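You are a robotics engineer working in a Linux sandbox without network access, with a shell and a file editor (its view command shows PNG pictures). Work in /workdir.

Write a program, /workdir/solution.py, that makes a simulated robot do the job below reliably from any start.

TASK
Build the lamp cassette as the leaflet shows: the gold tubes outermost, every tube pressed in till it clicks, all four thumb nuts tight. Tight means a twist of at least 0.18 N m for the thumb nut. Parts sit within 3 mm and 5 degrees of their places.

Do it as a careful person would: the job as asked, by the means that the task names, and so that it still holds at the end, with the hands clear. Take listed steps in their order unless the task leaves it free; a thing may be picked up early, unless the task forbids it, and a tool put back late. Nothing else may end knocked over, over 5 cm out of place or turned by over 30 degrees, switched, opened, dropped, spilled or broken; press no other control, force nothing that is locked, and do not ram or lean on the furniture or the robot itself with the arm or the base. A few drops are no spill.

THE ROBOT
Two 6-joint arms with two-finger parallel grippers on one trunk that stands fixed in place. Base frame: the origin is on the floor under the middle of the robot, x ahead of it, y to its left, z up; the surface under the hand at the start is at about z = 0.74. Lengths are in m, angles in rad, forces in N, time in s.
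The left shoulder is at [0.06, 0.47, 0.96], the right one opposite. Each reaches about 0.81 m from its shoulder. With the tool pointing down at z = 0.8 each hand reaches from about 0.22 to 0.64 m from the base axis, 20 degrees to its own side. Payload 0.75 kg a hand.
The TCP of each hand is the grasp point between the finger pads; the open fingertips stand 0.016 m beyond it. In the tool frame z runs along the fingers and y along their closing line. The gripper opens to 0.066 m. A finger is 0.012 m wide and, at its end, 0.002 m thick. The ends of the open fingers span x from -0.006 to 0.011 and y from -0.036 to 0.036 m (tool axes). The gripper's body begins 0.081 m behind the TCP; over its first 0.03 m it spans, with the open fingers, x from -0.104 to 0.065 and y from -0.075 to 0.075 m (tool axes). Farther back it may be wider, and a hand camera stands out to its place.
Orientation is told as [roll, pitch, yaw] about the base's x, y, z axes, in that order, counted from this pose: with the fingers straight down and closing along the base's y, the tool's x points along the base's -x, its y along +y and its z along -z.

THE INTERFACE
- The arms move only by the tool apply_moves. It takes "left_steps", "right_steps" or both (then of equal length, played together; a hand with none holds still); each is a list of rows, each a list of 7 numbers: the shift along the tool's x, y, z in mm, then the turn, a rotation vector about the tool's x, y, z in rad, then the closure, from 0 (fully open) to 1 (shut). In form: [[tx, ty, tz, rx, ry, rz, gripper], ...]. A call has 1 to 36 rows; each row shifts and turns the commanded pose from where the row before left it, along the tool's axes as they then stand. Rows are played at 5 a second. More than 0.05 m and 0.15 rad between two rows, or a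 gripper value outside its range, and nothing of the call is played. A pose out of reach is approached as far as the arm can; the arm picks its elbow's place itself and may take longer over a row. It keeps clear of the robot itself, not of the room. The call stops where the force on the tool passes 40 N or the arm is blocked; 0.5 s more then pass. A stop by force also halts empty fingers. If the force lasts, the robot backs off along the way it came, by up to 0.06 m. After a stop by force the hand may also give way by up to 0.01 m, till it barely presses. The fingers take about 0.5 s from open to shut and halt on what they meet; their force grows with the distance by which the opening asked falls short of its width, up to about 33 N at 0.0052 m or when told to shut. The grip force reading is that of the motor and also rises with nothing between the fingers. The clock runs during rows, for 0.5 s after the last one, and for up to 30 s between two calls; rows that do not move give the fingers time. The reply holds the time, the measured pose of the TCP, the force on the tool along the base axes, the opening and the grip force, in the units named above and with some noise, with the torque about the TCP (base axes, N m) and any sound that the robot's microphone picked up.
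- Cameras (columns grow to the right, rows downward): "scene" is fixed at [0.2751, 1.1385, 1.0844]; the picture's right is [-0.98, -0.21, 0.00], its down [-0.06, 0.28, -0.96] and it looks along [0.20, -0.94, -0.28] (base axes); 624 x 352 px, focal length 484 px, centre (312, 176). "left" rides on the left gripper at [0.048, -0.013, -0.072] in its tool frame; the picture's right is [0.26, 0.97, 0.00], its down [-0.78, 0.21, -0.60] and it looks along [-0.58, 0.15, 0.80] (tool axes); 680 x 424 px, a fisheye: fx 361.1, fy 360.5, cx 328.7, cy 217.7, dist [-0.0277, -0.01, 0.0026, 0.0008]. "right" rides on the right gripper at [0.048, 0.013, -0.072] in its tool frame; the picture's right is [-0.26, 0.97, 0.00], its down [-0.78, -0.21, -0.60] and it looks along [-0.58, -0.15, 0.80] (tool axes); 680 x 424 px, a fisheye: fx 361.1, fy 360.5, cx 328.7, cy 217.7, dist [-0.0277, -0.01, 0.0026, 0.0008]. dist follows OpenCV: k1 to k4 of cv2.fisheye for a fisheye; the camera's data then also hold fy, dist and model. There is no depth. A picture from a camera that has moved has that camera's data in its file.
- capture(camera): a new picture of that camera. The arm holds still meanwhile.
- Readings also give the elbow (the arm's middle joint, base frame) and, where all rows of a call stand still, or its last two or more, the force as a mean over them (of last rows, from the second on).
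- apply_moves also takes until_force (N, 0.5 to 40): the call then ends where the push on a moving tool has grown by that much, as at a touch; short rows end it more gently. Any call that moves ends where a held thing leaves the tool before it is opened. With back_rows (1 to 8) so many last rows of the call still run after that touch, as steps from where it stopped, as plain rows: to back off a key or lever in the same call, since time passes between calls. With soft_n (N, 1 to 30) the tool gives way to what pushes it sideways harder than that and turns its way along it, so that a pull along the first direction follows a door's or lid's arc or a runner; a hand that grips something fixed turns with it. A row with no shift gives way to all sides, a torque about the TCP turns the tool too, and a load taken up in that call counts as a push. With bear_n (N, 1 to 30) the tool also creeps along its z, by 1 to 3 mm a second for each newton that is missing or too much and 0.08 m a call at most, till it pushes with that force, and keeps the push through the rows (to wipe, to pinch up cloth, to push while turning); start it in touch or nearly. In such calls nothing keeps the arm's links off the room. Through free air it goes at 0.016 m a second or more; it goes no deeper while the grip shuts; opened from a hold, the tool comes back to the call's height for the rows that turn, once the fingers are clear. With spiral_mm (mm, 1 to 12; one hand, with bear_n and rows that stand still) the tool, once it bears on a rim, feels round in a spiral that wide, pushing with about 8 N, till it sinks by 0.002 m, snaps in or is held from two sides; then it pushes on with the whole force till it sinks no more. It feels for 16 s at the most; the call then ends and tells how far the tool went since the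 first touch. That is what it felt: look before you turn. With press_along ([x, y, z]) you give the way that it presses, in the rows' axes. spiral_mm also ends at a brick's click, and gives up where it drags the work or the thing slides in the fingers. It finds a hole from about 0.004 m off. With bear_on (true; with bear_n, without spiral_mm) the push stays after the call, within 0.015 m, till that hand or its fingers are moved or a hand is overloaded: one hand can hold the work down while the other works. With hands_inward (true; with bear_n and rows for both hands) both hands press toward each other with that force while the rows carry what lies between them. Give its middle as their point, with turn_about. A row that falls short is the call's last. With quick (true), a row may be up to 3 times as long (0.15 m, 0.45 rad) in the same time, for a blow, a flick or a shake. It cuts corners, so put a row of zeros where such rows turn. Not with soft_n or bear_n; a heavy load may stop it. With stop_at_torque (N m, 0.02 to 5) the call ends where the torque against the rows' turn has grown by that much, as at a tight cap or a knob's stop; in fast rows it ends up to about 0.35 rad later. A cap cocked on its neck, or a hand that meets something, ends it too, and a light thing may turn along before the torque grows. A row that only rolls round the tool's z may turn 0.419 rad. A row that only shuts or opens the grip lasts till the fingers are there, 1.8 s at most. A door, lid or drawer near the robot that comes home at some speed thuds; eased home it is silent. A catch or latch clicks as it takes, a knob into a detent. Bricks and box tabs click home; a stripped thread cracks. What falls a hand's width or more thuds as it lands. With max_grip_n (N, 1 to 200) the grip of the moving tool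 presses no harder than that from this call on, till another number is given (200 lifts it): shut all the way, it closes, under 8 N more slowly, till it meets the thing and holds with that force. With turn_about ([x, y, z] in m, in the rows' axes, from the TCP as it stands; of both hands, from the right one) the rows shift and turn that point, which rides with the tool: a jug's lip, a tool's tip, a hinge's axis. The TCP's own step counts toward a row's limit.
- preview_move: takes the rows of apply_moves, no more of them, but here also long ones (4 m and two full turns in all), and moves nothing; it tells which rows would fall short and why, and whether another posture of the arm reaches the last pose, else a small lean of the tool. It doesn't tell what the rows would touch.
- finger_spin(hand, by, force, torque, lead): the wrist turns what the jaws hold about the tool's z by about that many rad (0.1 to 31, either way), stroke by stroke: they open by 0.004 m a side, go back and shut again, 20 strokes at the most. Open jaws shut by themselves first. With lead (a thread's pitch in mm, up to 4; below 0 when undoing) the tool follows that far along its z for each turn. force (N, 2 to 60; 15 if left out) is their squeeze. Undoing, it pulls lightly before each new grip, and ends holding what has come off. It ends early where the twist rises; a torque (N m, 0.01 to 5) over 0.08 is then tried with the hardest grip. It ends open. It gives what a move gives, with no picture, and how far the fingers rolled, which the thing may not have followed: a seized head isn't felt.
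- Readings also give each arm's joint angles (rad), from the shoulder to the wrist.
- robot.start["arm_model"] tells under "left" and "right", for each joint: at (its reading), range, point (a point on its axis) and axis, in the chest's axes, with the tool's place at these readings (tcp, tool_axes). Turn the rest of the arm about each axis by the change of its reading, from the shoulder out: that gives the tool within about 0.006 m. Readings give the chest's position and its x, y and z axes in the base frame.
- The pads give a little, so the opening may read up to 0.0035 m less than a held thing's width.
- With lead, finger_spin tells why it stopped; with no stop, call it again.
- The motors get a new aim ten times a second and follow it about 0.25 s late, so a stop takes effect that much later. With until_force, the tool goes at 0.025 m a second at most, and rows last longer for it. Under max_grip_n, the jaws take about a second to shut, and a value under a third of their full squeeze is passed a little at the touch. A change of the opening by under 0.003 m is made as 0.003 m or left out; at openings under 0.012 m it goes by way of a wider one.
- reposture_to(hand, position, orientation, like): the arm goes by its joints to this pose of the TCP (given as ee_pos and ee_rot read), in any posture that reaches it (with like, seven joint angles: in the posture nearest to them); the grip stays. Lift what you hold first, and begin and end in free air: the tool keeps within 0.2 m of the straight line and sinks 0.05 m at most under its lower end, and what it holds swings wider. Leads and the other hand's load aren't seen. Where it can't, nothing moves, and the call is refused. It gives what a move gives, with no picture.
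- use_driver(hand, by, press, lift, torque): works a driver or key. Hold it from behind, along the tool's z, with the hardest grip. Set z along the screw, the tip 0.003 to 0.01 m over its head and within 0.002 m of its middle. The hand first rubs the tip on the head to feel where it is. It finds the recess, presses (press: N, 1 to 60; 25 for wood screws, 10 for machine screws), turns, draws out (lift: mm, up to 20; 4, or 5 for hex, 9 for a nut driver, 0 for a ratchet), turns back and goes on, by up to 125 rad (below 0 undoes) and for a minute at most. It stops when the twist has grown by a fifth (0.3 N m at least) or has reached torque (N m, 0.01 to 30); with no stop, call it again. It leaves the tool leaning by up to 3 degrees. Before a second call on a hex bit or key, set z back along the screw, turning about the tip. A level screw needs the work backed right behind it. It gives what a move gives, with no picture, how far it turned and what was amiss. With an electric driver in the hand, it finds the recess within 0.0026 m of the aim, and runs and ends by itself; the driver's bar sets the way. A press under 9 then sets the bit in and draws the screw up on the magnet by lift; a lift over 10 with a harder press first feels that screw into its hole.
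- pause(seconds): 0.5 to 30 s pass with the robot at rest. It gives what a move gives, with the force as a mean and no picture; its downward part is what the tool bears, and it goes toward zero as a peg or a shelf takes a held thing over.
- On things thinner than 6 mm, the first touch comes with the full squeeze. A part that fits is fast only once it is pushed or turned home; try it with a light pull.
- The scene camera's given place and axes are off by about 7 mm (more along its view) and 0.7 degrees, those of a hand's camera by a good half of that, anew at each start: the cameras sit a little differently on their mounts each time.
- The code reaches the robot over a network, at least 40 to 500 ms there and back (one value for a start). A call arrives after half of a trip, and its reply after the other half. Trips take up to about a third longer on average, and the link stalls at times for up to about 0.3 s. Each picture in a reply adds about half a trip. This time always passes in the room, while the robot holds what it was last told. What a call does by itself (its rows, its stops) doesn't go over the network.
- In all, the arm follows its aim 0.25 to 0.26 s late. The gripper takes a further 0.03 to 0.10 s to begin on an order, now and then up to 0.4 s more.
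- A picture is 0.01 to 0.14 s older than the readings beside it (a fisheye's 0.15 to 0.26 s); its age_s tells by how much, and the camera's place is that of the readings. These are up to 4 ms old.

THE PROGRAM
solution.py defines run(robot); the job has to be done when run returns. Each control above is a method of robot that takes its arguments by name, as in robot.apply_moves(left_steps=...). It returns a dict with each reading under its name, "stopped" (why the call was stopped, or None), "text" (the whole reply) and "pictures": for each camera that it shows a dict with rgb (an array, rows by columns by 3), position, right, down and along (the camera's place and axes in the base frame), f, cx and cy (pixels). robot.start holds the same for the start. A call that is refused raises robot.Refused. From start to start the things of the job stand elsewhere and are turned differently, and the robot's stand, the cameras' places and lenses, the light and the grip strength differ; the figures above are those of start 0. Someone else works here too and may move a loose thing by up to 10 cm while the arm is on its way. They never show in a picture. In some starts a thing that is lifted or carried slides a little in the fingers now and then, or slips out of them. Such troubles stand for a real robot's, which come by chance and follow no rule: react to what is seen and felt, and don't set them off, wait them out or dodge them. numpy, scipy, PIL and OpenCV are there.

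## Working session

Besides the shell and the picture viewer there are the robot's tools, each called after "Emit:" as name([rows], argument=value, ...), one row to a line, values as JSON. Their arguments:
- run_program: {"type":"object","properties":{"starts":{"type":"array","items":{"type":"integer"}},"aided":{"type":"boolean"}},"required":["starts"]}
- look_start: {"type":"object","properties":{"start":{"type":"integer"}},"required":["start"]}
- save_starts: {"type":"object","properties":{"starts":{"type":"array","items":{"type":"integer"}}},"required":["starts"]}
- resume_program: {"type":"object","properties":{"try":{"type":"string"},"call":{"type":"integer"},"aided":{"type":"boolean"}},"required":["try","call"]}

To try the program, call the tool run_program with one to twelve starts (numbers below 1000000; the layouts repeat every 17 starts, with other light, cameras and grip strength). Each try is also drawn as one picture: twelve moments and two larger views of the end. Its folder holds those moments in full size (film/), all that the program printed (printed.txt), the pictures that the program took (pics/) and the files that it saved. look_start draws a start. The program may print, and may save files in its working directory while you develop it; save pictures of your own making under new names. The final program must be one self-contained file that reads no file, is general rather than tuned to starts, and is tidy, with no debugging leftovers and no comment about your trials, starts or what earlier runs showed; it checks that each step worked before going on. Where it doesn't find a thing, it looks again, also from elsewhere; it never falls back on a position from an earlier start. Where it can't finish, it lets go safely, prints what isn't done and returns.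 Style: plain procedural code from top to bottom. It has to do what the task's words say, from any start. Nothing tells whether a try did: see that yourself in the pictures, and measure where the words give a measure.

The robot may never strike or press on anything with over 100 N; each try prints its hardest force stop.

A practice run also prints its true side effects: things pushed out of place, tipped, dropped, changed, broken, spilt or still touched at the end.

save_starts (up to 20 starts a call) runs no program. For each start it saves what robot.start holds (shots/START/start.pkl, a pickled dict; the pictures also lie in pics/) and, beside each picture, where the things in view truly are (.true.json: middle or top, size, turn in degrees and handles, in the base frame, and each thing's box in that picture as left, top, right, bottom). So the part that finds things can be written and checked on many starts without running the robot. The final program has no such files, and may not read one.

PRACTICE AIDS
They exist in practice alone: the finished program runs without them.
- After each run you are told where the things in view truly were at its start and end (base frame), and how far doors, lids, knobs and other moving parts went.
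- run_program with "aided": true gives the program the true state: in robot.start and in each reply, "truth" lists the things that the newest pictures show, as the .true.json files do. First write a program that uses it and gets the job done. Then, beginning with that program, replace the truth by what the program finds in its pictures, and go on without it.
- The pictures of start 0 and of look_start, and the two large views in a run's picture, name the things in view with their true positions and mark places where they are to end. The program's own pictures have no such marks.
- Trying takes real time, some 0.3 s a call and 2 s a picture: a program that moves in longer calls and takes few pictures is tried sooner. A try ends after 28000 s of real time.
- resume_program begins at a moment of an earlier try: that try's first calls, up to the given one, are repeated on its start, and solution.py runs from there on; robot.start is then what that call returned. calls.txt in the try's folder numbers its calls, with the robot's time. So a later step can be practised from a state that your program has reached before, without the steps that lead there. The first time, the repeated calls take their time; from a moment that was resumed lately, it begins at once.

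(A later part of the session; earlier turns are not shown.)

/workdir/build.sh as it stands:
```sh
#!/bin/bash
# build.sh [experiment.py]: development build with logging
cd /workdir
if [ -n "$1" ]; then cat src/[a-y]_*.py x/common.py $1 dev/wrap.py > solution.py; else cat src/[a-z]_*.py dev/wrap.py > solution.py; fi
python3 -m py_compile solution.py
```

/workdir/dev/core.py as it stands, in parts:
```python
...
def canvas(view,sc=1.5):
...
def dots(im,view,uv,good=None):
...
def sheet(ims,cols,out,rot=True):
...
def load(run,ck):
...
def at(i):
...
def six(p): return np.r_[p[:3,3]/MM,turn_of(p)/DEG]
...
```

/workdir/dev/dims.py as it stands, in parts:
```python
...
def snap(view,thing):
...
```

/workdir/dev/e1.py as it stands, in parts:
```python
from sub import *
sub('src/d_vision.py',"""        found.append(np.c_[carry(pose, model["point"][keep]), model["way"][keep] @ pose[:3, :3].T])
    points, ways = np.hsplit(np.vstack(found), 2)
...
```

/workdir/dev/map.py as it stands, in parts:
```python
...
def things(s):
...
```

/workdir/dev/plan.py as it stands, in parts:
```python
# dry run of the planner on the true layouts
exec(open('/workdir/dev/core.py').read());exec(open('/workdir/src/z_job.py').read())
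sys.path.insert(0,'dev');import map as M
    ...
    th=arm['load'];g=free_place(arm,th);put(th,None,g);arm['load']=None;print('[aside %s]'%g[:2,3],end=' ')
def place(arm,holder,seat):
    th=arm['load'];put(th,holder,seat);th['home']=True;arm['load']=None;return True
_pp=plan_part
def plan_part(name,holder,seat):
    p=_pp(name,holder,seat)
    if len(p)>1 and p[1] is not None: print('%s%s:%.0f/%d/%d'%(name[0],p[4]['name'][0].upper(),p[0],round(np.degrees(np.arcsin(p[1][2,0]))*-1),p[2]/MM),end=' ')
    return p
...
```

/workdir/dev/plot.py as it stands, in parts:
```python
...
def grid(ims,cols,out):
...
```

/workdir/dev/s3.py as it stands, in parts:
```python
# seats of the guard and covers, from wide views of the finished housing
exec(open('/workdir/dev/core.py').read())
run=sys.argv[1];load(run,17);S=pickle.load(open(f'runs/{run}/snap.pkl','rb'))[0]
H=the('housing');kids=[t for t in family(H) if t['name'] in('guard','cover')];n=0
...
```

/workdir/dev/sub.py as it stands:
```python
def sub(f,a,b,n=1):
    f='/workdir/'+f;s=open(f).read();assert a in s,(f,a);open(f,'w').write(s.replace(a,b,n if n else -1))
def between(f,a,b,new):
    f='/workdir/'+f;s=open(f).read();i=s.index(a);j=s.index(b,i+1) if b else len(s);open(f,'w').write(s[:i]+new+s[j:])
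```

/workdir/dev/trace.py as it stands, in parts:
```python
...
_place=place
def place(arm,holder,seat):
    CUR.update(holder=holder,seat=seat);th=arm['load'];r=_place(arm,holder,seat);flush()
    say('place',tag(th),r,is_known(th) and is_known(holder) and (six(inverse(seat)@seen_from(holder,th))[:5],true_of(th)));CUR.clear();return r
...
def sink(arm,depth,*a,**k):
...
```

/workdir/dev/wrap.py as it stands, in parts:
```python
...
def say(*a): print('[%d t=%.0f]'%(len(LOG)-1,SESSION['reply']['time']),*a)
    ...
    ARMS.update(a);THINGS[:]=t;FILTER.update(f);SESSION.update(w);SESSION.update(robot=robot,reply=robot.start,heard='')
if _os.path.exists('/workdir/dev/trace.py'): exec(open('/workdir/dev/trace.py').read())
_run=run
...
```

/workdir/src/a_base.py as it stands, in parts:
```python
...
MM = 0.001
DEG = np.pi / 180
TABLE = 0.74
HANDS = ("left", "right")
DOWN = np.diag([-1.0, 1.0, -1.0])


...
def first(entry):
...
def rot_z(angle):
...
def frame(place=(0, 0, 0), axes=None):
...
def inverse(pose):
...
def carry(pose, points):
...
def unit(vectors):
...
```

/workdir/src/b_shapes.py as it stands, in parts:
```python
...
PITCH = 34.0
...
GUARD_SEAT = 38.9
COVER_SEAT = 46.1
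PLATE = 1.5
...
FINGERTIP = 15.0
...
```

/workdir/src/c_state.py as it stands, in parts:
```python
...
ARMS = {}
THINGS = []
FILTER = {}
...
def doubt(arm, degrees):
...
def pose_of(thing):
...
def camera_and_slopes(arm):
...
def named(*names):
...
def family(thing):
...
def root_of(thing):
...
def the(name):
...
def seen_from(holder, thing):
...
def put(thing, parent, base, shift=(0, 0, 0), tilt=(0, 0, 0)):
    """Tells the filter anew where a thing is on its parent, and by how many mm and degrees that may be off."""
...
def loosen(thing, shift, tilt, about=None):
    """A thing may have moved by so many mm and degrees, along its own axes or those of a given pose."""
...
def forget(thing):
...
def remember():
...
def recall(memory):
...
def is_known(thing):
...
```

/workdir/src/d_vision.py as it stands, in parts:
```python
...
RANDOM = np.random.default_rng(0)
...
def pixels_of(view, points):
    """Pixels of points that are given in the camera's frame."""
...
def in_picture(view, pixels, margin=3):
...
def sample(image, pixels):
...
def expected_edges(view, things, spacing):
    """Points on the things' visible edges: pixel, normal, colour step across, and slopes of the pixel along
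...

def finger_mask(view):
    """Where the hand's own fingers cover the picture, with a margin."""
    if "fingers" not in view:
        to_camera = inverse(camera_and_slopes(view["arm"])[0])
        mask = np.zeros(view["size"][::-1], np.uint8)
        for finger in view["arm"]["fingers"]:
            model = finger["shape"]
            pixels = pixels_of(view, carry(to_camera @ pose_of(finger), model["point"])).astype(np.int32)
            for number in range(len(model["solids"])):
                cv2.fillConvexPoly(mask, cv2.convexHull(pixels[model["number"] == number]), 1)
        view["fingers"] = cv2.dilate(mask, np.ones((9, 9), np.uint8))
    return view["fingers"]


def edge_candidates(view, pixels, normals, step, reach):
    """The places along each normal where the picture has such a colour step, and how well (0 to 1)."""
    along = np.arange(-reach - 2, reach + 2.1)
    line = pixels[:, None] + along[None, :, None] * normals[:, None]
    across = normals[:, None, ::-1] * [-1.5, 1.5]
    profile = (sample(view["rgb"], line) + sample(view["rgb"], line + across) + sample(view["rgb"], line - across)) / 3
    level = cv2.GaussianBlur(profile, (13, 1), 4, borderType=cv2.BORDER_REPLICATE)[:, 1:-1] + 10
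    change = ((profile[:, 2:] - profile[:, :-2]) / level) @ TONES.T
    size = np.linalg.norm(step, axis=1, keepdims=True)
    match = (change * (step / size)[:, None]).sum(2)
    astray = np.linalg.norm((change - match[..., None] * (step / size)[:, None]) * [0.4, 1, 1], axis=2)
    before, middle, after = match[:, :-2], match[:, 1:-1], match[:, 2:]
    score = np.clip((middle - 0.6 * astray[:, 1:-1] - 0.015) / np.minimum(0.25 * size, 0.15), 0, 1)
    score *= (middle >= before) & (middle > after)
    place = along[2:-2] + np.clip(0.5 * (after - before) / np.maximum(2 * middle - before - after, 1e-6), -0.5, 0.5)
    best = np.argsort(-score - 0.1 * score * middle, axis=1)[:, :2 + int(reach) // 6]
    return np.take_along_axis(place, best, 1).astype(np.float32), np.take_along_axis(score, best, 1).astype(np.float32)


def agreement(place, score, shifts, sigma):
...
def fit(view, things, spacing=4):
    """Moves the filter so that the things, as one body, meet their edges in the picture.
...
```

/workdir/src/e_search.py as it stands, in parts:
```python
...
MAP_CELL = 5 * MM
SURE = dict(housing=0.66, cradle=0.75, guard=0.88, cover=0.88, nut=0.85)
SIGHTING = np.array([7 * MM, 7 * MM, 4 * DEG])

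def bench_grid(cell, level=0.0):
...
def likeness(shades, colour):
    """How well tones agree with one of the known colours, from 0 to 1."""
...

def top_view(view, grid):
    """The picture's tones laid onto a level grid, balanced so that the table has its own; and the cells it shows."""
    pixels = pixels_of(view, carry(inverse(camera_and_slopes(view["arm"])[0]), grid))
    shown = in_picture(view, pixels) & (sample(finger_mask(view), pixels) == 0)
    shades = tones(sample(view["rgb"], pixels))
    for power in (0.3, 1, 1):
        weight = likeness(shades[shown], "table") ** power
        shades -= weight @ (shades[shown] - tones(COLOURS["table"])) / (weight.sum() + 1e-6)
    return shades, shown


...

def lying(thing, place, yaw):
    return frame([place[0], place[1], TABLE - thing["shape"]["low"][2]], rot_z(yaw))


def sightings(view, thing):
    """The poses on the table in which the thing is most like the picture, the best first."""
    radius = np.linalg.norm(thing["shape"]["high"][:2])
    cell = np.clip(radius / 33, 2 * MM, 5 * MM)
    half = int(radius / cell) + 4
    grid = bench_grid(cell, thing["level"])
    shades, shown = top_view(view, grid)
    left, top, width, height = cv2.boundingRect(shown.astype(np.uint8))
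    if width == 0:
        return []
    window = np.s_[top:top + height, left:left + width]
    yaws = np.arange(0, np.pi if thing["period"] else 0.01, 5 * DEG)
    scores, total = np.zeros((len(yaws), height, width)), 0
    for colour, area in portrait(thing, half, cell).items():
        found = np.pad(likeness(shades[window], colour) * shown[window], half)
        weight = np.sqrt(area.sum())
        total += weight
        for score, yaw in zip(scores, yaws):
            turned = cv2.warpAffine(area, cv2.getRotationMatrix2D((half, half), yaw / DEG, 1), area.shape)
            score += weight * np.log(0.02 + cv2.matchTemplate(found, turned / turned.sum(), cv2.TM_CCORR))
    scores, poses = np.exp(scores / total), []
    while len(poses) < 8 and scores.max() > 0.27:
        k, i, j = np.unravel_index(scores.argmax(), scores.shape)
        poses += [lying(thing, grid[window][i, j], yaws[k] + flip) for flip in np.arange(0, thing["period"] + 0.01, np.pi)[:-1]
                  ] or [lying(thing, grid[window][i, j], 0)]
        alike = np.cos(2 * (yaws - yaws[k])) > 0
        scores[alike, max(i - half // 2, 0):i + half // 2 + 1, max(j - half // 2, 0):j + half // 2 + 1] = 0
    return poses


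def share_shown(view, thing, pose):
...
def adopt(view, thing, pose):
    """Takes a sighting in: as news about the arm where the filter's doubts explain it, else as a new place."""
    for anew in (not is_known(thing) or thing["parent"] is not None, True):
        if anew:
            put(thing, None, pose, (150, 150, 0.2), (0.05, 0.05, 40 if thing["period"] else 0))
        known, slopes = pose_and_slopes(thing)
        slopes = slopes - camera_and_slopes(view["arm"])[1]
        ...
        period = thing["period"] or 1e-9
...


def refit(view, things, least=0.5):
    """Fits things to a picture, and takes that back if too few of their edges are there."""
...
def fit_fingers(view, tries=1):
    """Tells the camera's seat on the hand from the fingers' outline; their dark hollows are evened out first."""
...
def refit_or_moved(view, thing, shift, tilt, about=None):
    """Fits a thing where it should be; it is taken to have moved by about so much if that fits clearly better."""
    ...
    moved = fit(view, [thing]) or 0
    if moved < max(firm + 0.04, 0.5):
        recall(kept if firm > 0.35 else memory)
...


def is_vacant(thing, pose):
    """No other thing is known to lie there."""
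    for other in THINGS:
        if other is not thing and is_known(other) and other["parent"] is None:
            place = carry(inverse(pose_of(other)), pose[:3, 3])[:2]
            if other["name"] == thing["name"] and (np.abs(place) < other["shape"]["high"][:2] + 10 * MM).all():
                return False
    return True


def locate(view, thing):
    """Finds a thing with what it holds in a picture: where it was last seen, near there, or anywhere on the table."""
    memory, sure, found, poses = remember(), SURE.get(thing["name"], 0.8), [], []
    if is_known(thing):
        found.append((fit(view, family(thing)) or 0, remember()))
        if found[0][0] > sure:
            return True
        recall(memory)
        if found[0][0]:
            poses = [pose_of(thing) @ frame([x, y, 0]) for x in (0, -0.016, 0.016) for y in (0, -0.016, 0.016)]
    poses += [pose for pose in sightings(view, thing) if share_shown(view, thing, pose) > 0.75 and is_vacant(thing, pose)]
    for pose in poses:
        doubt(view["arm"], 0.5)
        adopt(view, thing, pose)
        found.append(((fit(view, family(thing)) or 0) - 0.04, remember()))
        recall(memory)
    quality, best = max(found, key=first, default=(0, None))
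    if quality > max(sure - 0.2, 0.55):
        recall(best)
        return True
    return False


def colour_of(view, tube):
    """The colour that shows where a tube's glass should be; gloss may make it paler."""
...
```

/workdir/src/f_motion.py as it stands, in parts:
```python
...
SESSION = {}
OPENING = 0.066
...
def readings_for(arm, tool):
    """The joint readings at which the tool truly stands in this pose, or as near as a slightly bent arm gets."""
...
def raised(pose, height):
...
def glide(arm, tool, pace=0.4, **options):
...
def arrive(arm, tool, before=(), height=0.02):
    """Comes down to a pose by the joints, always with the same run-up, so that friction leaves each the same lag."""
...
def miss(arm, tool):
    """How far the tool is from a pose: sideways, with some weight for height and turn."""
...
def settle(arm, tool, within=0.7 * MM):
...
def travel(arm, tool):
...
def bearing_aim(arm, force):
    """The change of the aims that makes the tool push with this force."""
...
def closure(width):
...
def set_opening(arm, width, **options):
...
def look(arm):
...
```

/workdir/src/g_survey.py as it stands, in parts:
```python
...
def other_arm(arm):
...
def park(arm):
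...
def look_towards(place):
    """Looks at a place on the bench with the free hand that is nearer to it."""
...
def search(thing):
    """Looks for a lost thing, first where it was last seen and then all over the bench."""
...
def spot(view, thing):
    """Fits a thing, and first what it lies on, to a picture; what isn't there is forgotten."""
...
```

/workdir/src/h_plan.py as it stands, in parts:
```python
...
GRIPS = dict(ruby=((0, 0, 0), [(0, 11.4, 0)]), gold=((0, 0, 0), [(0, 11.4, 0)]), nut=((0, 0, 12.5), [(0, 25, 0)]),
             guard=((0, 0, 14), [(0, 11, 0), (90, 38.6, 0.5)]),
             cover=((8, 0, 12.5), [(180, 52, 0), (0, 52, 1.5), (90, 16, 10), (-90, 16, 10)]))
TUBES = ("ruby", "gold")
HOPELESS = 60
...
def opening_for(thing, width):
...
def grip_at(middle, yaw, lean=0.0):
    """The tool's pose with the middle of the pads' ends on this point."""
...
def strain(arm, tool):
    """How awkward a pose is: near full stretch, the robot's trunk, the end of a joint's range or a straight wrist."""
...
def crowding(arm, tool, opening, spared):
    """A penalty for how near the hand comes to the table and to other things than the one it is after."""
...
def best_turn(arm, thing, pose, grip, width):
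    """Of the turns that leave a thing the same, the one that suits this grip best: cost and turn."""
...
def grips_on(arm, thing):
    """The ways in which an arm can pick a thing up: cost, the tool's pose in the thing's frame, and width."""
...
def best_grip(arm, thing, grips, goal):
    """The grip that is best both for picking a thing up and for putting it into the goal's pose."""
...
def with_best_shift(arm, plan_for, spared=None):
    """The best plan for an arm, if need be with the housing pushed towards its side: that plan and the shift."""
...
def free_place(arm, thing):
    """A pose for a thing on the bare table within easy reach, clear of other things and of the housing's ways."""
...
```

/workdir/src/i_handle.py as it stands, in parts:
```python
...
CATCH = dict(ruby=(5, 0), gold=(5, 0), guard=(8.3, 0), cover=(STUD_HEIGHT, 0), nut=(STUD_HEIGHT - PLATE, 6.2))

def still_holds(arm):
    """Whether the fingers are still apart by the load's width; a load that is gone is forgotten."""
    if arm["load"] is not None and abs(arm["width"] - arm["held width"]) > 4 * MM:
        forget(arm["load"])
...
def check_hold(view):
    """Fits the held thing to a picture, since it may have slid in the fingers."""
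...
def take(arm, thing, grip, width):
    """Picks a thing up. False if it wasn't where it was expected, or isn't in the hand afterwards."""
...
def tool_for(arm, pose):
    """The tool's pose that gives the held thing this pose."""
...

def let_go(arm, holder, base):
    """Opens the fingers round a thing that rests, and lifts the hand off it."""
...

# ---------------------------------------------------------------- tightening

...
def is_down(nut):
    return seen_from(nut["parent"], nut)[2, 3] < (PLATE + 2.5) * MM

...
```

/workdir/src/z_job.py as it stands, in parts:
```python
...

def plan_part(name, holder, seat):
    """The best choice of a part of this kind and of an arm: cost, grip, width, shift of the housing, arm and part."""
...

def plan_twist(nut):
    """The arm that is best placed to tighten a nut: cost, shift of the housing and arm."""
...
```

```bash
cd /workdir && cat > dev/s4.py <<'E'
exec(open('/workdir/dev/core.py').read())
ims=[]
for run,i in (('037_start26',1329),('037_start17',1303)):
    ARMS.clear();load(run,17);S=pickle.load(open(f'runs/{run}/snap.pkl','rb'))[0]
    H=the('housing');kids=[t for t in family(H) if t['name'] in('guard','cover')]
    FILTER['x']=S[i]['x'].copy();v=at(i);FILTER['x']=S[i]['x'].copy()
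    put(H,None,S[i]['T'][0][1],(3,3,2),(1,1,1))
    for t in kids: put(t,t['parent'],t['base'])
    fit(v,[H],2);im=canvas(v,4)
    px,nr,st,sl=expected_edges(v,[H]+kids[1:],5);pl,sc=edge_candidates(v,px,nr,st,4);dots(im,v,px,agreement(pl,sc,np.zeros(len(px)),1.0).max(1))
    c=(px.mean(0)*4).astype(int);c=np.clip(c,[425,400],[2720-425,1696-400]);ims.append(im[c[1]-400:c[1]+400,c[0]-425:c[0]+425])
    print([(t['name'],t['centre'],t['yaw']) for t in G[i][1]['truth'] if t['name'][-5:] in('using','guard','cover','b nut')])
sheet(ims,2,'v/a.png')
E
python3 dev/s4.py
```

```text
[('cassette housing', [0.404, 0.052, 0.771], 4.0), ('wire guard', [0.403, 0.052, 0.793], 4.0), ('end cover', [0.502, 0.06, 0.795], 4.0), ('end cover', [0.307, 0.046, 0.795], -176.0), ('thumb nut', [0.508, 0.14, 0.797], -63.0), ('thumb nut', [0.288, 0.124, 0.797], 157.0), ('thumb nut', [0.52, -0.019, 0.803], 137.0), ('thumb nut', [0.3, -0.036, 0.797], -164.0)]
[('cassette housing', [0.354, 0.075, 0.771], -176.0), ('wire guard', [0.354, 0.075, 0.793], 5.0), ('end cover', [0.453, 0.081, 0.795], 4.0), ('end cover', [0.256, 0.066, 0.795], -175.0), ('thumb nut', [0.251, -0.014, 0.797], 174.0), ('thumb nut', [0.239, 0.146, 0.797], 174.0), ('thumb nut', [0.47, 0.003, 0.803], -6.0), ('thumb nut', [0.458, 0.163, 0.797], 0.0)]
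```

View /workdir/v/a.png

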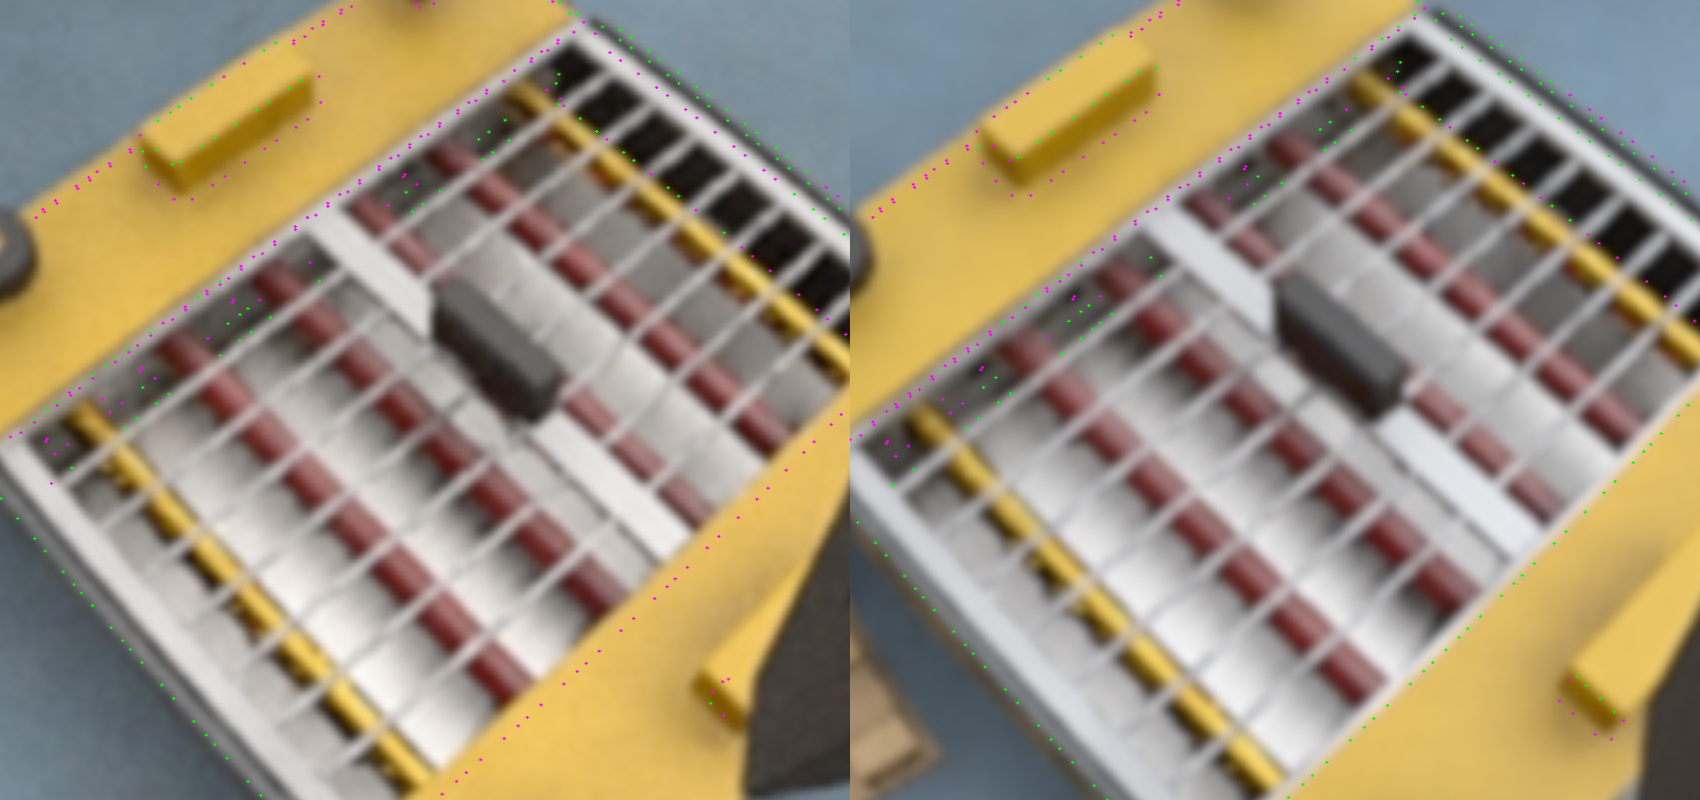

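```bash
cd /workdir && cat > dev/s5.py <<'E'
exec(open('/workdir/dev/core.py').read())
run='037_start29';load(run,4);S=pickle.load(open(f'runs/{run}/snap.pkl','rb'))[0]
arm=ARMS['left'];th=THINGS[16];ims=[]
for i in (67,71):
    v=at(i);fit_fingers(v);spot(v,th)
grip=grip_at([0,0,0],0,0);put(th,arm,inverse(grip));loosen(th,(0.8,0.3,0.8),(0.7,1,0.7),pose_of(arm));arm.update({'load':th,'held width':0.0106})
_f=fit
def fit(v,t,*a):
    q=_f(v,t,*a);print('   fit %.2f'%q,six(seen_from(arm,th)@grip),len(expected_edges(v,t,4)[0]));return q
for i in (77,81,85,89,93,113):
    v=at(i);check_hold(v);print(i,six(seen_from(arm,th)@grip))
    im=canvas(v,2.5);px,nr,st,sl=expected_edges(v,[th],4);pl,sc=edge_candidates(v,px,nr,st,4);dots(im,v,px,agreement(pl,sc,np.zeros(len(px)),1.0).max(1));ims.append(im[:,500:1050])
sheet(ims[:3],3,'v/a.png')
E
python3 dev/s5.py
```

```text
   fit 0.95 [-0.36  0.15  0.77  0.01 -0.76  0.19] 161
   fit 0.98 [-4.29  0.19  1.34 -0.04 -0.04  0.15] 161
77 [-0.36  0.15  0.77  0.01 -0.76  0.19]
   fit 0.88 [-0.41  0.18  0.52  0.01 -0.46  0.18] 162
   fit 0.93 [-6.56  0.2   0.54  0.08  1.13  0.03] 160
81 [-6.56  0.2   0.54  0.08  1.13  0.03]
   fit 0.98 [-6.89  0.22  0.68  0.13  1.18  0.04] 161
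   fit 0.98 [-7.33  0.24  0.87  0.13  1.22  0.03] 160
85 [-6.89  0.22  0.68  0.13  1.18  0.04]
   fit 0.97 [-6.37  0.24  0.72  0.06  1.12  0.08] 148
   fit 0.97 [-4.9   0.24  0.71 -0.11  0.59  0.13] 150
89 [-6.37  0.24  0.72  0.06  1.12  0.08]
   fit 0.86 [-6.11  0.28  0.79  0.08  0.8  -0.02] 157
   fit 0.96 [-6.64  0.26  0.68  0.02 -0.38  0.06] 164
93 [-6.64  0.26  0.68  0.02 -0.38  0.06]
   fit 0.71 [-5.61  0.33  0.78  0.   -0.5  -0.35] 135
   fit 0.96 [-5.34  0.41 -4.65 -0.26  3.59 -0.79] 127
113 [-5.34  0.41 -4.65 -0.26  3.59 -0.79]
```

View /workdir/v/a.png

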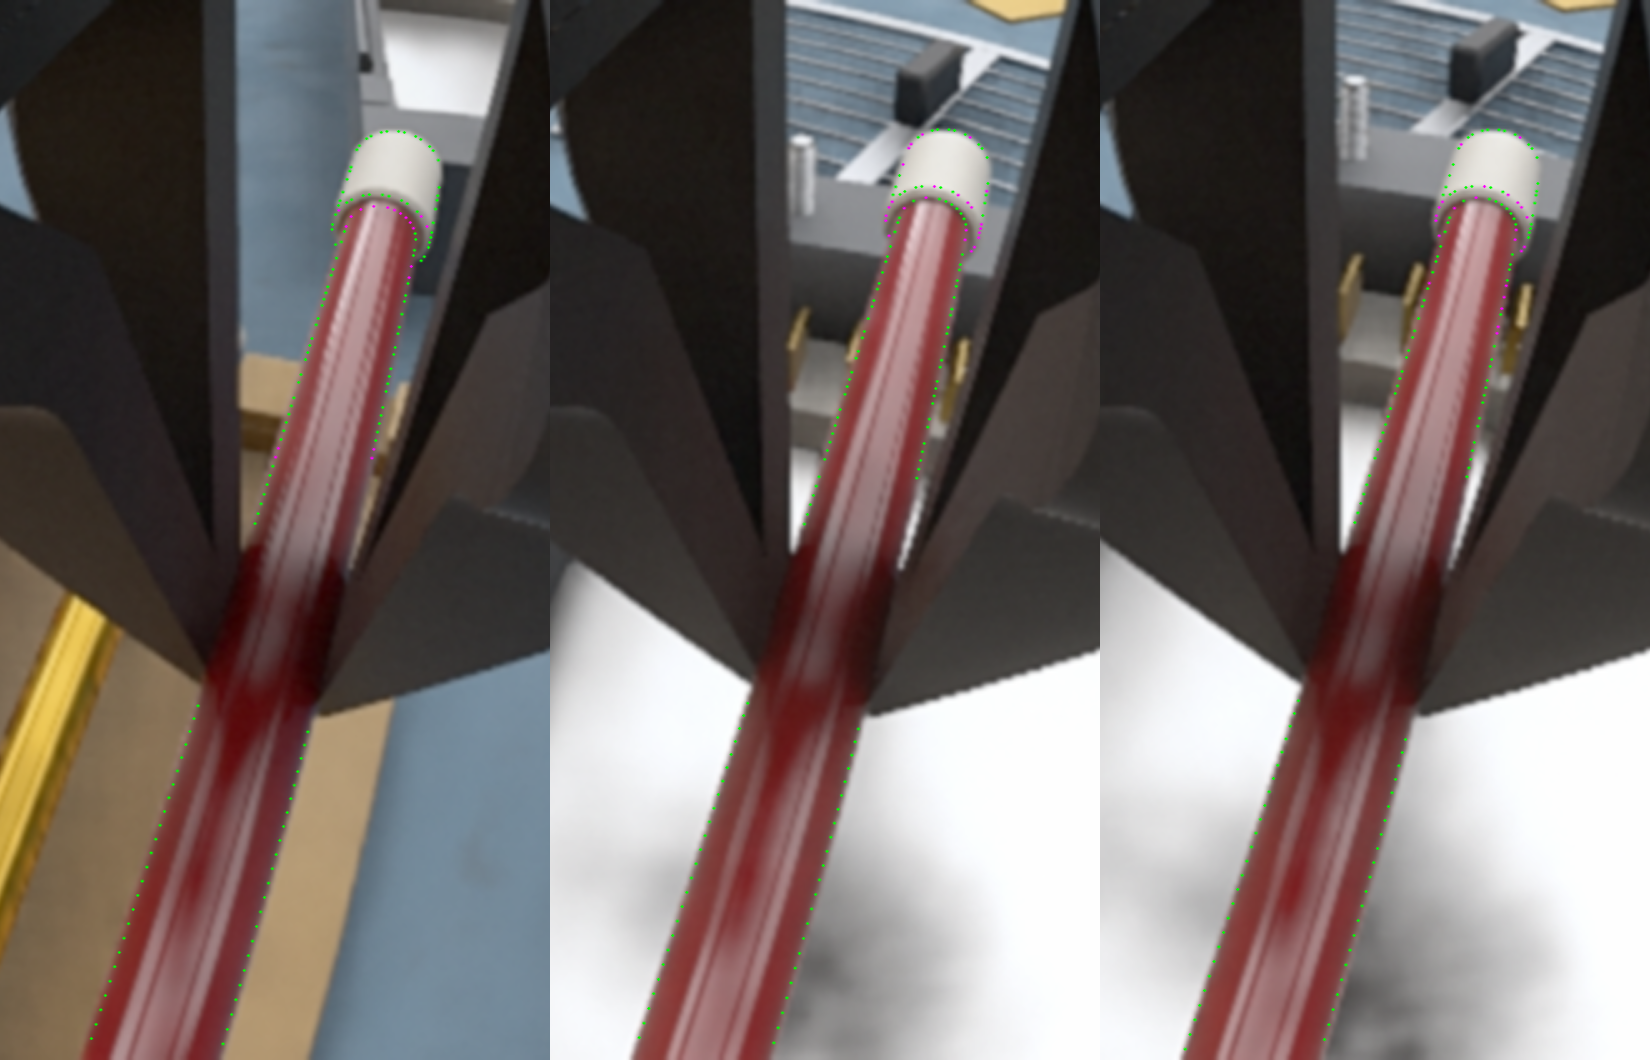

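```bash
cd /workdir && cp -r src src_bak1 && cat > dev/e2.py <<'E'
from sub import *
sub('src/a_base.py','DOWN = np.diag([-1.0, 1.0, -1.0])\n','UP = np.array([0.0, 0.0, 1.0])\nDOWN = np.diag([-1.0, 1.0, -1.0])\n')
# masks
between('src/d_vision.py','def finger_mask(view):','def edge_candidates','''def outline_mask(view, things):
    """Where these things cover the picture, with a margin."""
    to_camera = inverse(camera_and_slopes(view["arm"])[0])
    mask = np.zeros(view["size"][::-1], np.uint8)
    for thing in things:
        model = thing["shape"]
        pixels = pixels_of(view, carry(to_camera @ pose_of(thing), model["point"])).astype(np.int32)
        for number in range(len(model["solids"])):
            cv2.fillConvexPoly(mask, cv2.convexHull(pixels[model["number"] == number]), 1)
    return cv2.dilate(mask, np.ones((9, 9), np.uint8))


def finger_mask(view):
    if "fingers" not in view:
        view["fingers"] = outline_mask(view, view["arm"]["fingers"])
    return view["fingers"]


''')
f='src/e_search.py'
sub(f,'''def top_view(view, grid):
''','''def top_view(view, grid, hidden=()):
''')
sub(f,'''shown = in_picture(view, pixels) & (sample(finger_mask(view), pixels) == 0)
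''','''shown = in_picture(view, pixels) & (sample(finger_mask(view) | outline_mask(view, hidden), pixels) == 0)
''')
sub(f,'''def lying(thing, place, yaw):
    return frame([place[0], place[1], TABLE - thing["shape"]["low"][2]], rot_z(yaw))
''','''def lying(thing, place, yaw, height=0.0):
    return frame([place[0], place[1], TABLE + height - thing["shape"]["low"][2]], rot_z(yaw))


def twins_of(thing):
    return [other for other in named(thing["name"]) if other is not thing and is_known(other)]
''')
sub(f,'''def sightings(view, thing):
    """The poses on the table in which the thing is most like the picture, the best first."""''','''def sightings(view, thing, height):
    """The poses, on the table or so high above it, in which the thing is most like the picture; the best first."""''')
sub(f,'''    grid = bench_grid(cell, thing["level"])
    shades, shown = top_view(view, grid)
''','''    grid = bench_grid(cell, thing["level"] + height)
    shades, shown = top_view(view, grid, twins_of(thing))
''')
sub(f,'''        found = np.pad(likeness(shades[window], colour) * shown[window], half)
        weight = np.sqrt(area.sum())
''','''        found = np.pad(likeness(shades[window], colour) * shown[window], half)
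        weight = 0 if colour == "table" and height else np.sqrt(area.sum())
''')
sub(f,'''    left, top, width, height = cv2.boundingRect(shown.astype(np.uint8))
    if width == 0:
        return []
    window = np.s_[top:top + height, left:left + width]
''','''    left, top, columns, rows = cv2.boundingRect(shown.astype(np.uint8))
    if columns == 0:
        return []
    window = np.s_[top:top + rows, left:left + columns]
''')
sub(f,'np.zeros((len(yaws), height, width))','np.zeros((len(yaws), rows, columns))')
sub(f,'''        poses += [lying(thing, grid[window][i, j], yaws[k] + flip) for flip in np.arange(0, thing["period"] + 0.01, np.pi)[:-1]
                  ] or [lying(thing, grid[window][i, j], 0)]
''','''        for flip in (0, np.pi) if thing["period"] > np.pi else (0,):
            poses.append(lying(thing, grid[window][i, j], yaws[k] + flip, height))
''')
sub(f,'''    for anew in (not is_known(thing) or thing["parent"] is not None, True):
        if anew:
            put(thing, None, pose, (150, 150, 0.2), (0.05, 0.05, 40 if thing["period"] else 0))
''','''    propped = pose[2, 3] > lying(thing, (0, 0), 0)[2, 3] + 4 * MM
    rise, tilt = (8, 6) if propped else (0.2, 0.05)
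    for anew in (not is_known(thing) or thing["parent"] is not None, True):
        if anew:
            put(thing, None, pose, (150, 150, rise), (tilt, tilt, 40 if thing["period"] else 0))
''')
sub(f,'if moved < max(firm + 0.04, 0.5):','if moved < max(firm + 0.08, 0.5):')
between(f,'def is_vacant','def colour_of','''def is_vacant(thing, pose):
    """No other thing of the same kind is known to lie there on the table."""
    return not any((np.abs(carry(inverse(pose_of(other)), pose[:3, 3])) < other["shape"]["high"] + 10 * MM)[:2].all()
                   for other in twins_of(thing) if other["parent"] is None)


def locate(view, thing):
    """Finds a thing with what it holds in a picture: where it was last seen, near there, or anywhere on the table.
    A part that has gone missing may also lie on top of other things."""
    memory, (sure, least), found, poses = remember(), QUALITY[thing["name"]], [], []
    if is_known(thing):
        found.append((fit(view, family(thing)) or 0, remember()))
        if found[0][0] > sure:
            return True
        recall(memory)
        if found[0][0]:
            poses = [pose_of(thing) @ frame([x * MM, y * MM, 0]) for x in (0, -16, 16) for y in (0, -17, 17, -PITCH, PITCH)]
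    for height in (0, 0.013, 0.028, 0.045) if "last seen" in thing and thing["name"] in GRIPS else (0,):
        poses += [pose for pose in sightings(view, thing, height)
                  if share_shown(view, thing, pose) > 0.75 and is_vacant(thing, pose)]
    for pose in poses:
        doubt(view["arm"], 0.5)
        adopt(view, thing, pose)
        found.append(((fit(view, family(thing)) or 0) - 0.04 - (pose[2, 3] - TABLE), remember()))
        recall(memory)
    quality, best = max(found, key=first, default=(0, None))
    if quality > least:
        recall(best)
    return quality > least


''')
sub(f,'SURE = dict(housing=0.66, cradle=0.75, guard=0.88, cover=0.88, nut=0.85)\n','''# The share of a thing's edges that has to be found to be sure of it, and to accept the best of several fits.
QUALITY = dict(housing=(0.67, 0.58), cradle=(0.72, 0.55), guard=(0.88, 0.68), cover=(0.88, 0.68), nut=(0.85, 0.65),
               ruby=(0.8, 0.62), gold=(0.8, 0.62))
''')
f='src/i_handle.py'
sub(f,'''

def still_holds''','''# How much play a part has in its seat, along its own axes (mm).
PLAY = dict(ruby=(1, 0.2, 0.1), gold=(1, 0.2, 0.1), guard=(0.8, 1, 0.2), cover=(0.3, 0.3, 0.1), nut=(0.2, 0.2, 0.5))


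def still_holds''')
between(f,'def let_go','# ---------------------------------------------------------------- tightening','''def let_go(arm):
    """Opens the fingers round a thing that rests, and lifts the hand off it."""
    set_opening(arm, opening_for(arm["load"], arm["held width"]))
    arm["load"] = None
    glide(arm, raised(pose_of(arm), 0.045))


def set_down(arm):
    """Puts what the hand holds onto a free place on the table."""
    thing = arm["load"]
    park(other_arm(arm))
    for _ in range(3):
        goal = free_place(arm, thing)
        goal = goal @ best_turn(arm, thing, goal, seen_from(thing, arm), arm["held width"])[1]
        arrived = travel(arm, raised(tool_for(arm, goal), 5 * MM))
        if not check_hold(look(arm)):
            return
        if arrived:
            break
    sink(arm, 12 * MM)
    if still_holds(arm):
        let_go(arm)
        put(thing, None, goal, (4, 4, 0.2), (0.05, 0.05, 3 if thing["period"] else 0))
        spot(look(arm), thing)


def inspect_seat(arm, holder):
    """Fits the held thing and the place where it is to go to a new picture."""
    view = look(arm)
    if not (check_hold(view) and spot(view, root_of(holder))):
        return False
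    if holder["parent"] is not None:
        refit(view, family(holder), 0.35)
    return True


def clicked():
    heard = SESSION["heard"]
    return max(heard.rfind("snap"), heard.rfind("click")) > heard.rfind("pop")


def press_home(arm):
    """Pushes the held tube down ever harder, till it has clicked."""
    aim = arm["aim"]
    for force in (8, 12, 16, 20, 24, 28):
        if clicked() or not play(arm, [aim + bearing_aim(arm, -force * UP)], 2, 0.3):
            break
    play(arm, [aim], 1, 0.3)
    return clicked()


def insert(arm, holder, seat, spacing):
    """Brings the held thing down onto its seat; where it catches, it tries again a little to the side."""
    thing = arm["load"]
    catch, rest = np.array(CATCH[thing["name"]]) * MM

    def is_low():
        return (seen_from(holder, thing) - seat)[2, 3] < rest + 3.5 * MM

    for _ in range(2):
        tool = tool_for(arm, raised(pose_of(holder) @ seat, catch + 7 * MM))
        if not (clicked() or settle(arm, tool, 1.5 * MM) and inspect_seat(arm, holder)):
            return False
    for attempt, angle in enumerate(RANDOM.uniform(0, 6.3) + 2.4 * np.arange(7)):
        if clicked():
            break
        aside = frame(spacing * np.sqrt(attempt) * np.array([np.cos(angle), np.sin(angle), 0]))
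        arrive(arm, tool_for(arm, raised(pose_of(holder) @ seat @ aside, catch + 0.7 * MM)))
        sink(arm, catch - rest + 3 * MM)
        if not still_holds(arm):
            return False
        if is_low() and not clicked():
            return inspect_seat(arm, holder) and is_low()
    return clicked()


def sits(view, thing):
    """Whether a picture shows a part in the seat where it was let go."""
    if not spot(view, root_of(thing)):
        return False
    memory, points = remember(), thing["shape"]["point"]
    if not refit_or_moved(view, thing, (3, 3, 3), (2, 2, 2 if thing["period"] else 0)):
        forget(thing)
        return False
    if np.abs(carry(inverse(thing["base"]) @ seen_from(thing["parent"], thing), points) - points).max() > 3.5 * MM:
        return False
    recall(memory)
    refit(view, [thing])
    return True


def place(arm, holder, seat, spacing):
    """Puts the held thing into its seat, lets go and checks that it sits there."""
    thing = arm["load"]
    catch, rest = np.array(CATCH[thing["name"]]) * MM
    seat = seat @ best_turn(arm, thing, pose_of(holder) @ seat, seen_from(thing, arm), arm["held width"])[1]
    park(other_arm(arm))
    loosen(the("housing"), (2, 2, 0.1), (0.02, 0.02, 0.5))
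    if holder["parent"] is not None:
        put(holder, holder["parent"], holder["base"], (0.6, 0.6, 0.3), (0, 0, 0.3))
    aside = np.eye(4)
    if thing["name"] == "cover":
        aside[0, 3] = -12 * MM if seen_from(thing, arm)[0, 0] > 0 else 36 * MM
    for height in (45 * MM, 28 * MM):
        tool = tool_for(arm, raised(pose_of(holder) @ seat @ aside, catch + height))
        (travel if miss(arm, tool) > 0.02 else arrive)(arm, tool)
        if not inspect_seat(arm, holder):
            return False
    SESSION["heard"] = ""
    if not (insert(arm, holder, seat, spacing) and (thing["name"] not in TUBES or press_home(arm))):
        return False
    let_go(arm)
    put(thing, holder, raised(seat, rest), PLAY[thing["name"]], (0, 0, 0.2 if thing["period"] else 0))
    thing["home"] = sits(look(arm), thing)
    return thing["home"]


# ---------------------------------------------------------------- moving the housing

SWEEP = 0.085
DRAG = 15.0


def sweep(arm, start, shift, lean, flip):
    """Tool poses that take the fingertips along a level line by the waist and the wrist.
    The elbow stands still, since its friction would add to the force reading and use up the limit."""
    size, ahead = arm["hand"] + FINGERTIP * MM, unit(shift)
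    middle = ahead * np.sin(lean) - UP * np.cos(lean)
    wrist = start + shift / 2 - size * middle - arm["shoulder"]
    tools = []
    for tips in np.linspace(start, start + shift, 8):
        pointing = middle
        for _ in range(4):
            excess = np.linalg.norm(tips - size * pointing - arm["shoulder"]) - np.linalg.norm(wrist)
            pointing = unit(pointing + unit(wrist) * excess / size)
        closing = flip * unit(np.cross(ahead, pointing))
        tools.append(frame(tips - FINGERTIP * MM * pointing, np.c_[np.cross(closing, pointing), closing, pointing]))
    return tools


def shove(arm, shift, from_inside=False):
    """Slides the housing along one of its axes with the tips of the open fingers: behind it, or inside its leading wall.
    The joints' aims allow for the drag, so that the soft arm pushes level and doesn't pin the housing down."""
    housing, way = the("housing"), unit(shift)
    goal = carry(pose_of(housing), shift)
    if from_inside:
        wall, top = (97, COVER_SEAT) if way[0] else (109, GUARD_SEAT)
        touch = (way * (wall - 6) + (top - 14) * UP) * MM
    else:
        touch = -way * (np.abs(way) @ housing["shape"]["high"] + 6 * MM) + 28 * MM * UP

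    def distance():
        return carry(inverse(pose_of(housing)), goal) @ way

    def stroke(style):
        pose = pose_of(housing)
        return sweep(arm, carry(pose, touch), pose[:3, :3] @ way * np.clip(distance() + 4 * MM, MM, SWEEP), *style)

    def effort(style):
        tools = stroke(style)
        return strain(arm, tools[0]) + strain(arm, tools[-1]) + crowding(arm, tools[0], OPENING, housing) - style[0] / (4 * DEG)

    park(other_arm(arm))
    for _ in range(6):
        if distance() < 10 * MM:
            break
        style = min([(lean * DEG, flip) for lean in (5, 10, 15, 20, 25) for flip in (1, -1)], key=effort)
        arm["grip"] = closure(0.063)
        travel(arm, raised(stroke(style)[0], 0.05))
        if not spot(look(arm), housing):
            break
        pose, tools = pose_of(housing), stroke(style)
        ahead = pose[:3, :3] @ way
        back = frame(-10 * MM * ahead)
        if distance() > 10 * MM and arrive(arm, back @ tools[0]) and glide(arm, tools[0], 0.15):
            lead = arm["aim"] - arm["q"] + bearing_aim(arm, DRAG * ahead + 2 * UP) * [1, 0, 0, 1, 1, 1]
            play(arm, [readings_for(arm, tool) + lead for tool in tools[1:]], 1, 0.12)
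            moved = (carry(seen_from(housing, arm), FINGERTIP * MM * UP) - touch) @ way
            put(housing, None, pose @ frame(way * max(moved - 2 * MM, 0)), (5, 5, 0.2), (0.05, 0.05, 2))
            glide(arm, back @ pose_of(arm))
    look_towards(goal)


''')
sub(f,'(PLATE + 2.5) * MM','(PLATE + 4) * MM')
f='src/z_job.py'
between(f,'def plan_part','def plan_twist','''def plan_part(parts, holder, seat):
    """The best choice of one of these parts and of an arm: cost, grip, width, shift of the housing, arm and part."""
    plans = []
    for thing in parts:
        for arm in ARMS.values():
            grips = grips_on(arm, thing)
            if grips:
                plan = with_best_shift(arm, lambda: best_grip(arm, thing, grips, pose_of(holder) @ seat), thing)
                plans.append(plan + (arm, thing))
    return min(plans, key=first, default=(np.inf,))


def deliver(arm, holder, seat):
    """Takes the held part to its seat; the other hand first pushes the housing within reach if need be."""
    def cost():
        return best_turn(arm, arm["load"], pose_of(holder) @ seat, seen_from(arm["load"], arm), arm["held width"])[:1]

    for spacing in np.linspace(0.55, 1.15, 7) * MM:
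        search(the("housing"))
        if not still_holds(arm):
            return False
        effort, shift = with_best_shift(arm, cost)
        if effort > HOPELESS:
            break
        if shift is not None:
            shove(other_arm(arm), shift)
        elif place(arm, holder, seat, spacing):
            return True
    if still_holds(arm):
        set_down(arm)
    return False


def install(name, holder, seat):
    """Fits one part of this kind into a seat; a part that has been touched is the one that it goes on with."""
    parts = [thing for thing in named(name) if not thing["home"]]
    for _ in range(8):
        for thing in [the("housing")] + parts:
            search(root_of(thing))
        cost, *plan = plan_part(parts, holder, seat)
        if cost > HOPELESS:
            raise RuntimeError("a %s part or its seat is out of reach" % name)
        grip, width, _, arm, thing = plan
        parts = [thing]
        if take(arm, thing, grip, width) and deliver(arm, holder, seat):
            return
    raise RuntimeError("a %s part won't go into its seat" % name)


''')
sub('dev/trace.py','def place(arm,holder,seat):','def place(arm,holder,seat,sp):');sub('dev/trace.py','r=_place(arm,holder,seat)','r=_place(arm,holder,seat,sp)')
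sub('dev/plan.py','def place(arm,holder,seat):','def place(arm,holder,seat,sp):');sub('dev/plan.py','''    p=_pp(name,holder,seat)
''','''    p=_pp(name,holder,seat);name=name[0]['name']
''')
E
python3 dev/e2.py && cat >> dev/trace.py <<'E'
_play=play
def play(arm,aims,rest=0,pace=1.0,**o):
    r=_play(arm,aims,rest,pace,**o)
    if pace==0.12: say('stroke',arm['name'],r,SESSION['reply'][arm['name']+'_ft_force'],'tips z %.1f lean %.0f'%((carry(pose_of(arm),FINGERTIP*MM*UP)[2]-TABLE)/MM,np.degrees(np.arccos(-pose_of(arm)[2,2]))))
    return r
E
./build.sh && python3 dev/plan.py 12 | cut -c1-400; grep -ho 'heard: [^|]*' runs/037_start*/printed.txt | sort | uniq -c
```

```text
12: [shove l 111 -> [0.41 0.15]] rL:0/0/11 rL:0/0/11 rL:0/0/11 rL:0/0/11 gL:1/5/11 gL:3/5/11 gR:26/35/38 [shove l 135 -> [0.44 0.02]] cL:0/0/52 cR:1/5/52 nL:0/0/25 nL:0/-5/25 nL:7/30/25 nL:15/15/25 [shove r 150 -> [0.41 0.17]] TL:0 TL:0 TL:0 [shove r 30 -> [0.4 0.2]] TL:13  6s
      1 heard: pop
     20 heard: snap
```

```bash
cd /workdir && cat > dev/e3.py <<'E'
from sub import *
sub('src/i_handle.py','''        if distance() > 10 * MM and arrive(arm, back @ tools[0]) and glide(arm, tools[0], 0.15):
''','''        if distance() < 10 * MM or miss(arm, raised(tools[0], 0.05)) > 0.02:
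            continue
        if arrive(arm, back @ tools[0]) and glide(arm, tools[0], 0.15):
''')
E
python3 dev/e3.py && ./build.sh && cat > dev/sum.py <<'E'
# sum.py runs...: one block per run: step starts, troubles, end
import sys,re,glob
for run in sorted(sum([glob.glob('/workdir/runs/'+a+'*') for a in sys.argv[1:]],[])):
    L=open(run+'/printed.txt').read().split('\n');n=lambda l:re.match(r'\s*\[(\d+)',l).group(1)
    print('==',run.split('/')[-1],' '.join(n(l) for l in L if '=====' in l),'|',[l for l in L if l.startswith('calls')])
    ev=[]
    for l in L:
        if l.startswith('   <'): continue
        if re.search(r'\] (take|place) \S+ False|\] forget|\] tighten False',l): ev.append(n(l)+':'+' '.join(l.split('] ')[1].split()[:2]))
        elif 'passed its limit' in l: ev.append(n(l)+':FORCE')
        elif 'REFUSED' in l: ev.append(n(l)+':refused')
        elif re.match(r'   \[',l) and not re.search('heard: snap$|torque against',l): ev.append(n(l)+':"'+l.split('] ',1)[1][:60]+'"')
        elif '] stroke' in l: ev.append(n(l)+':S%.0f'%sum(float(x)**2 for x in re.search(r'\[([-\d., ]+)\] tips',l).group(1).split(','))**.5)
    print('   ',' '.join(ev)[:900]);print('   ',[l[:150] for l in L if 'lamp cassette' in l or 'Error' in l])
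E
```

```text
(no output)
```

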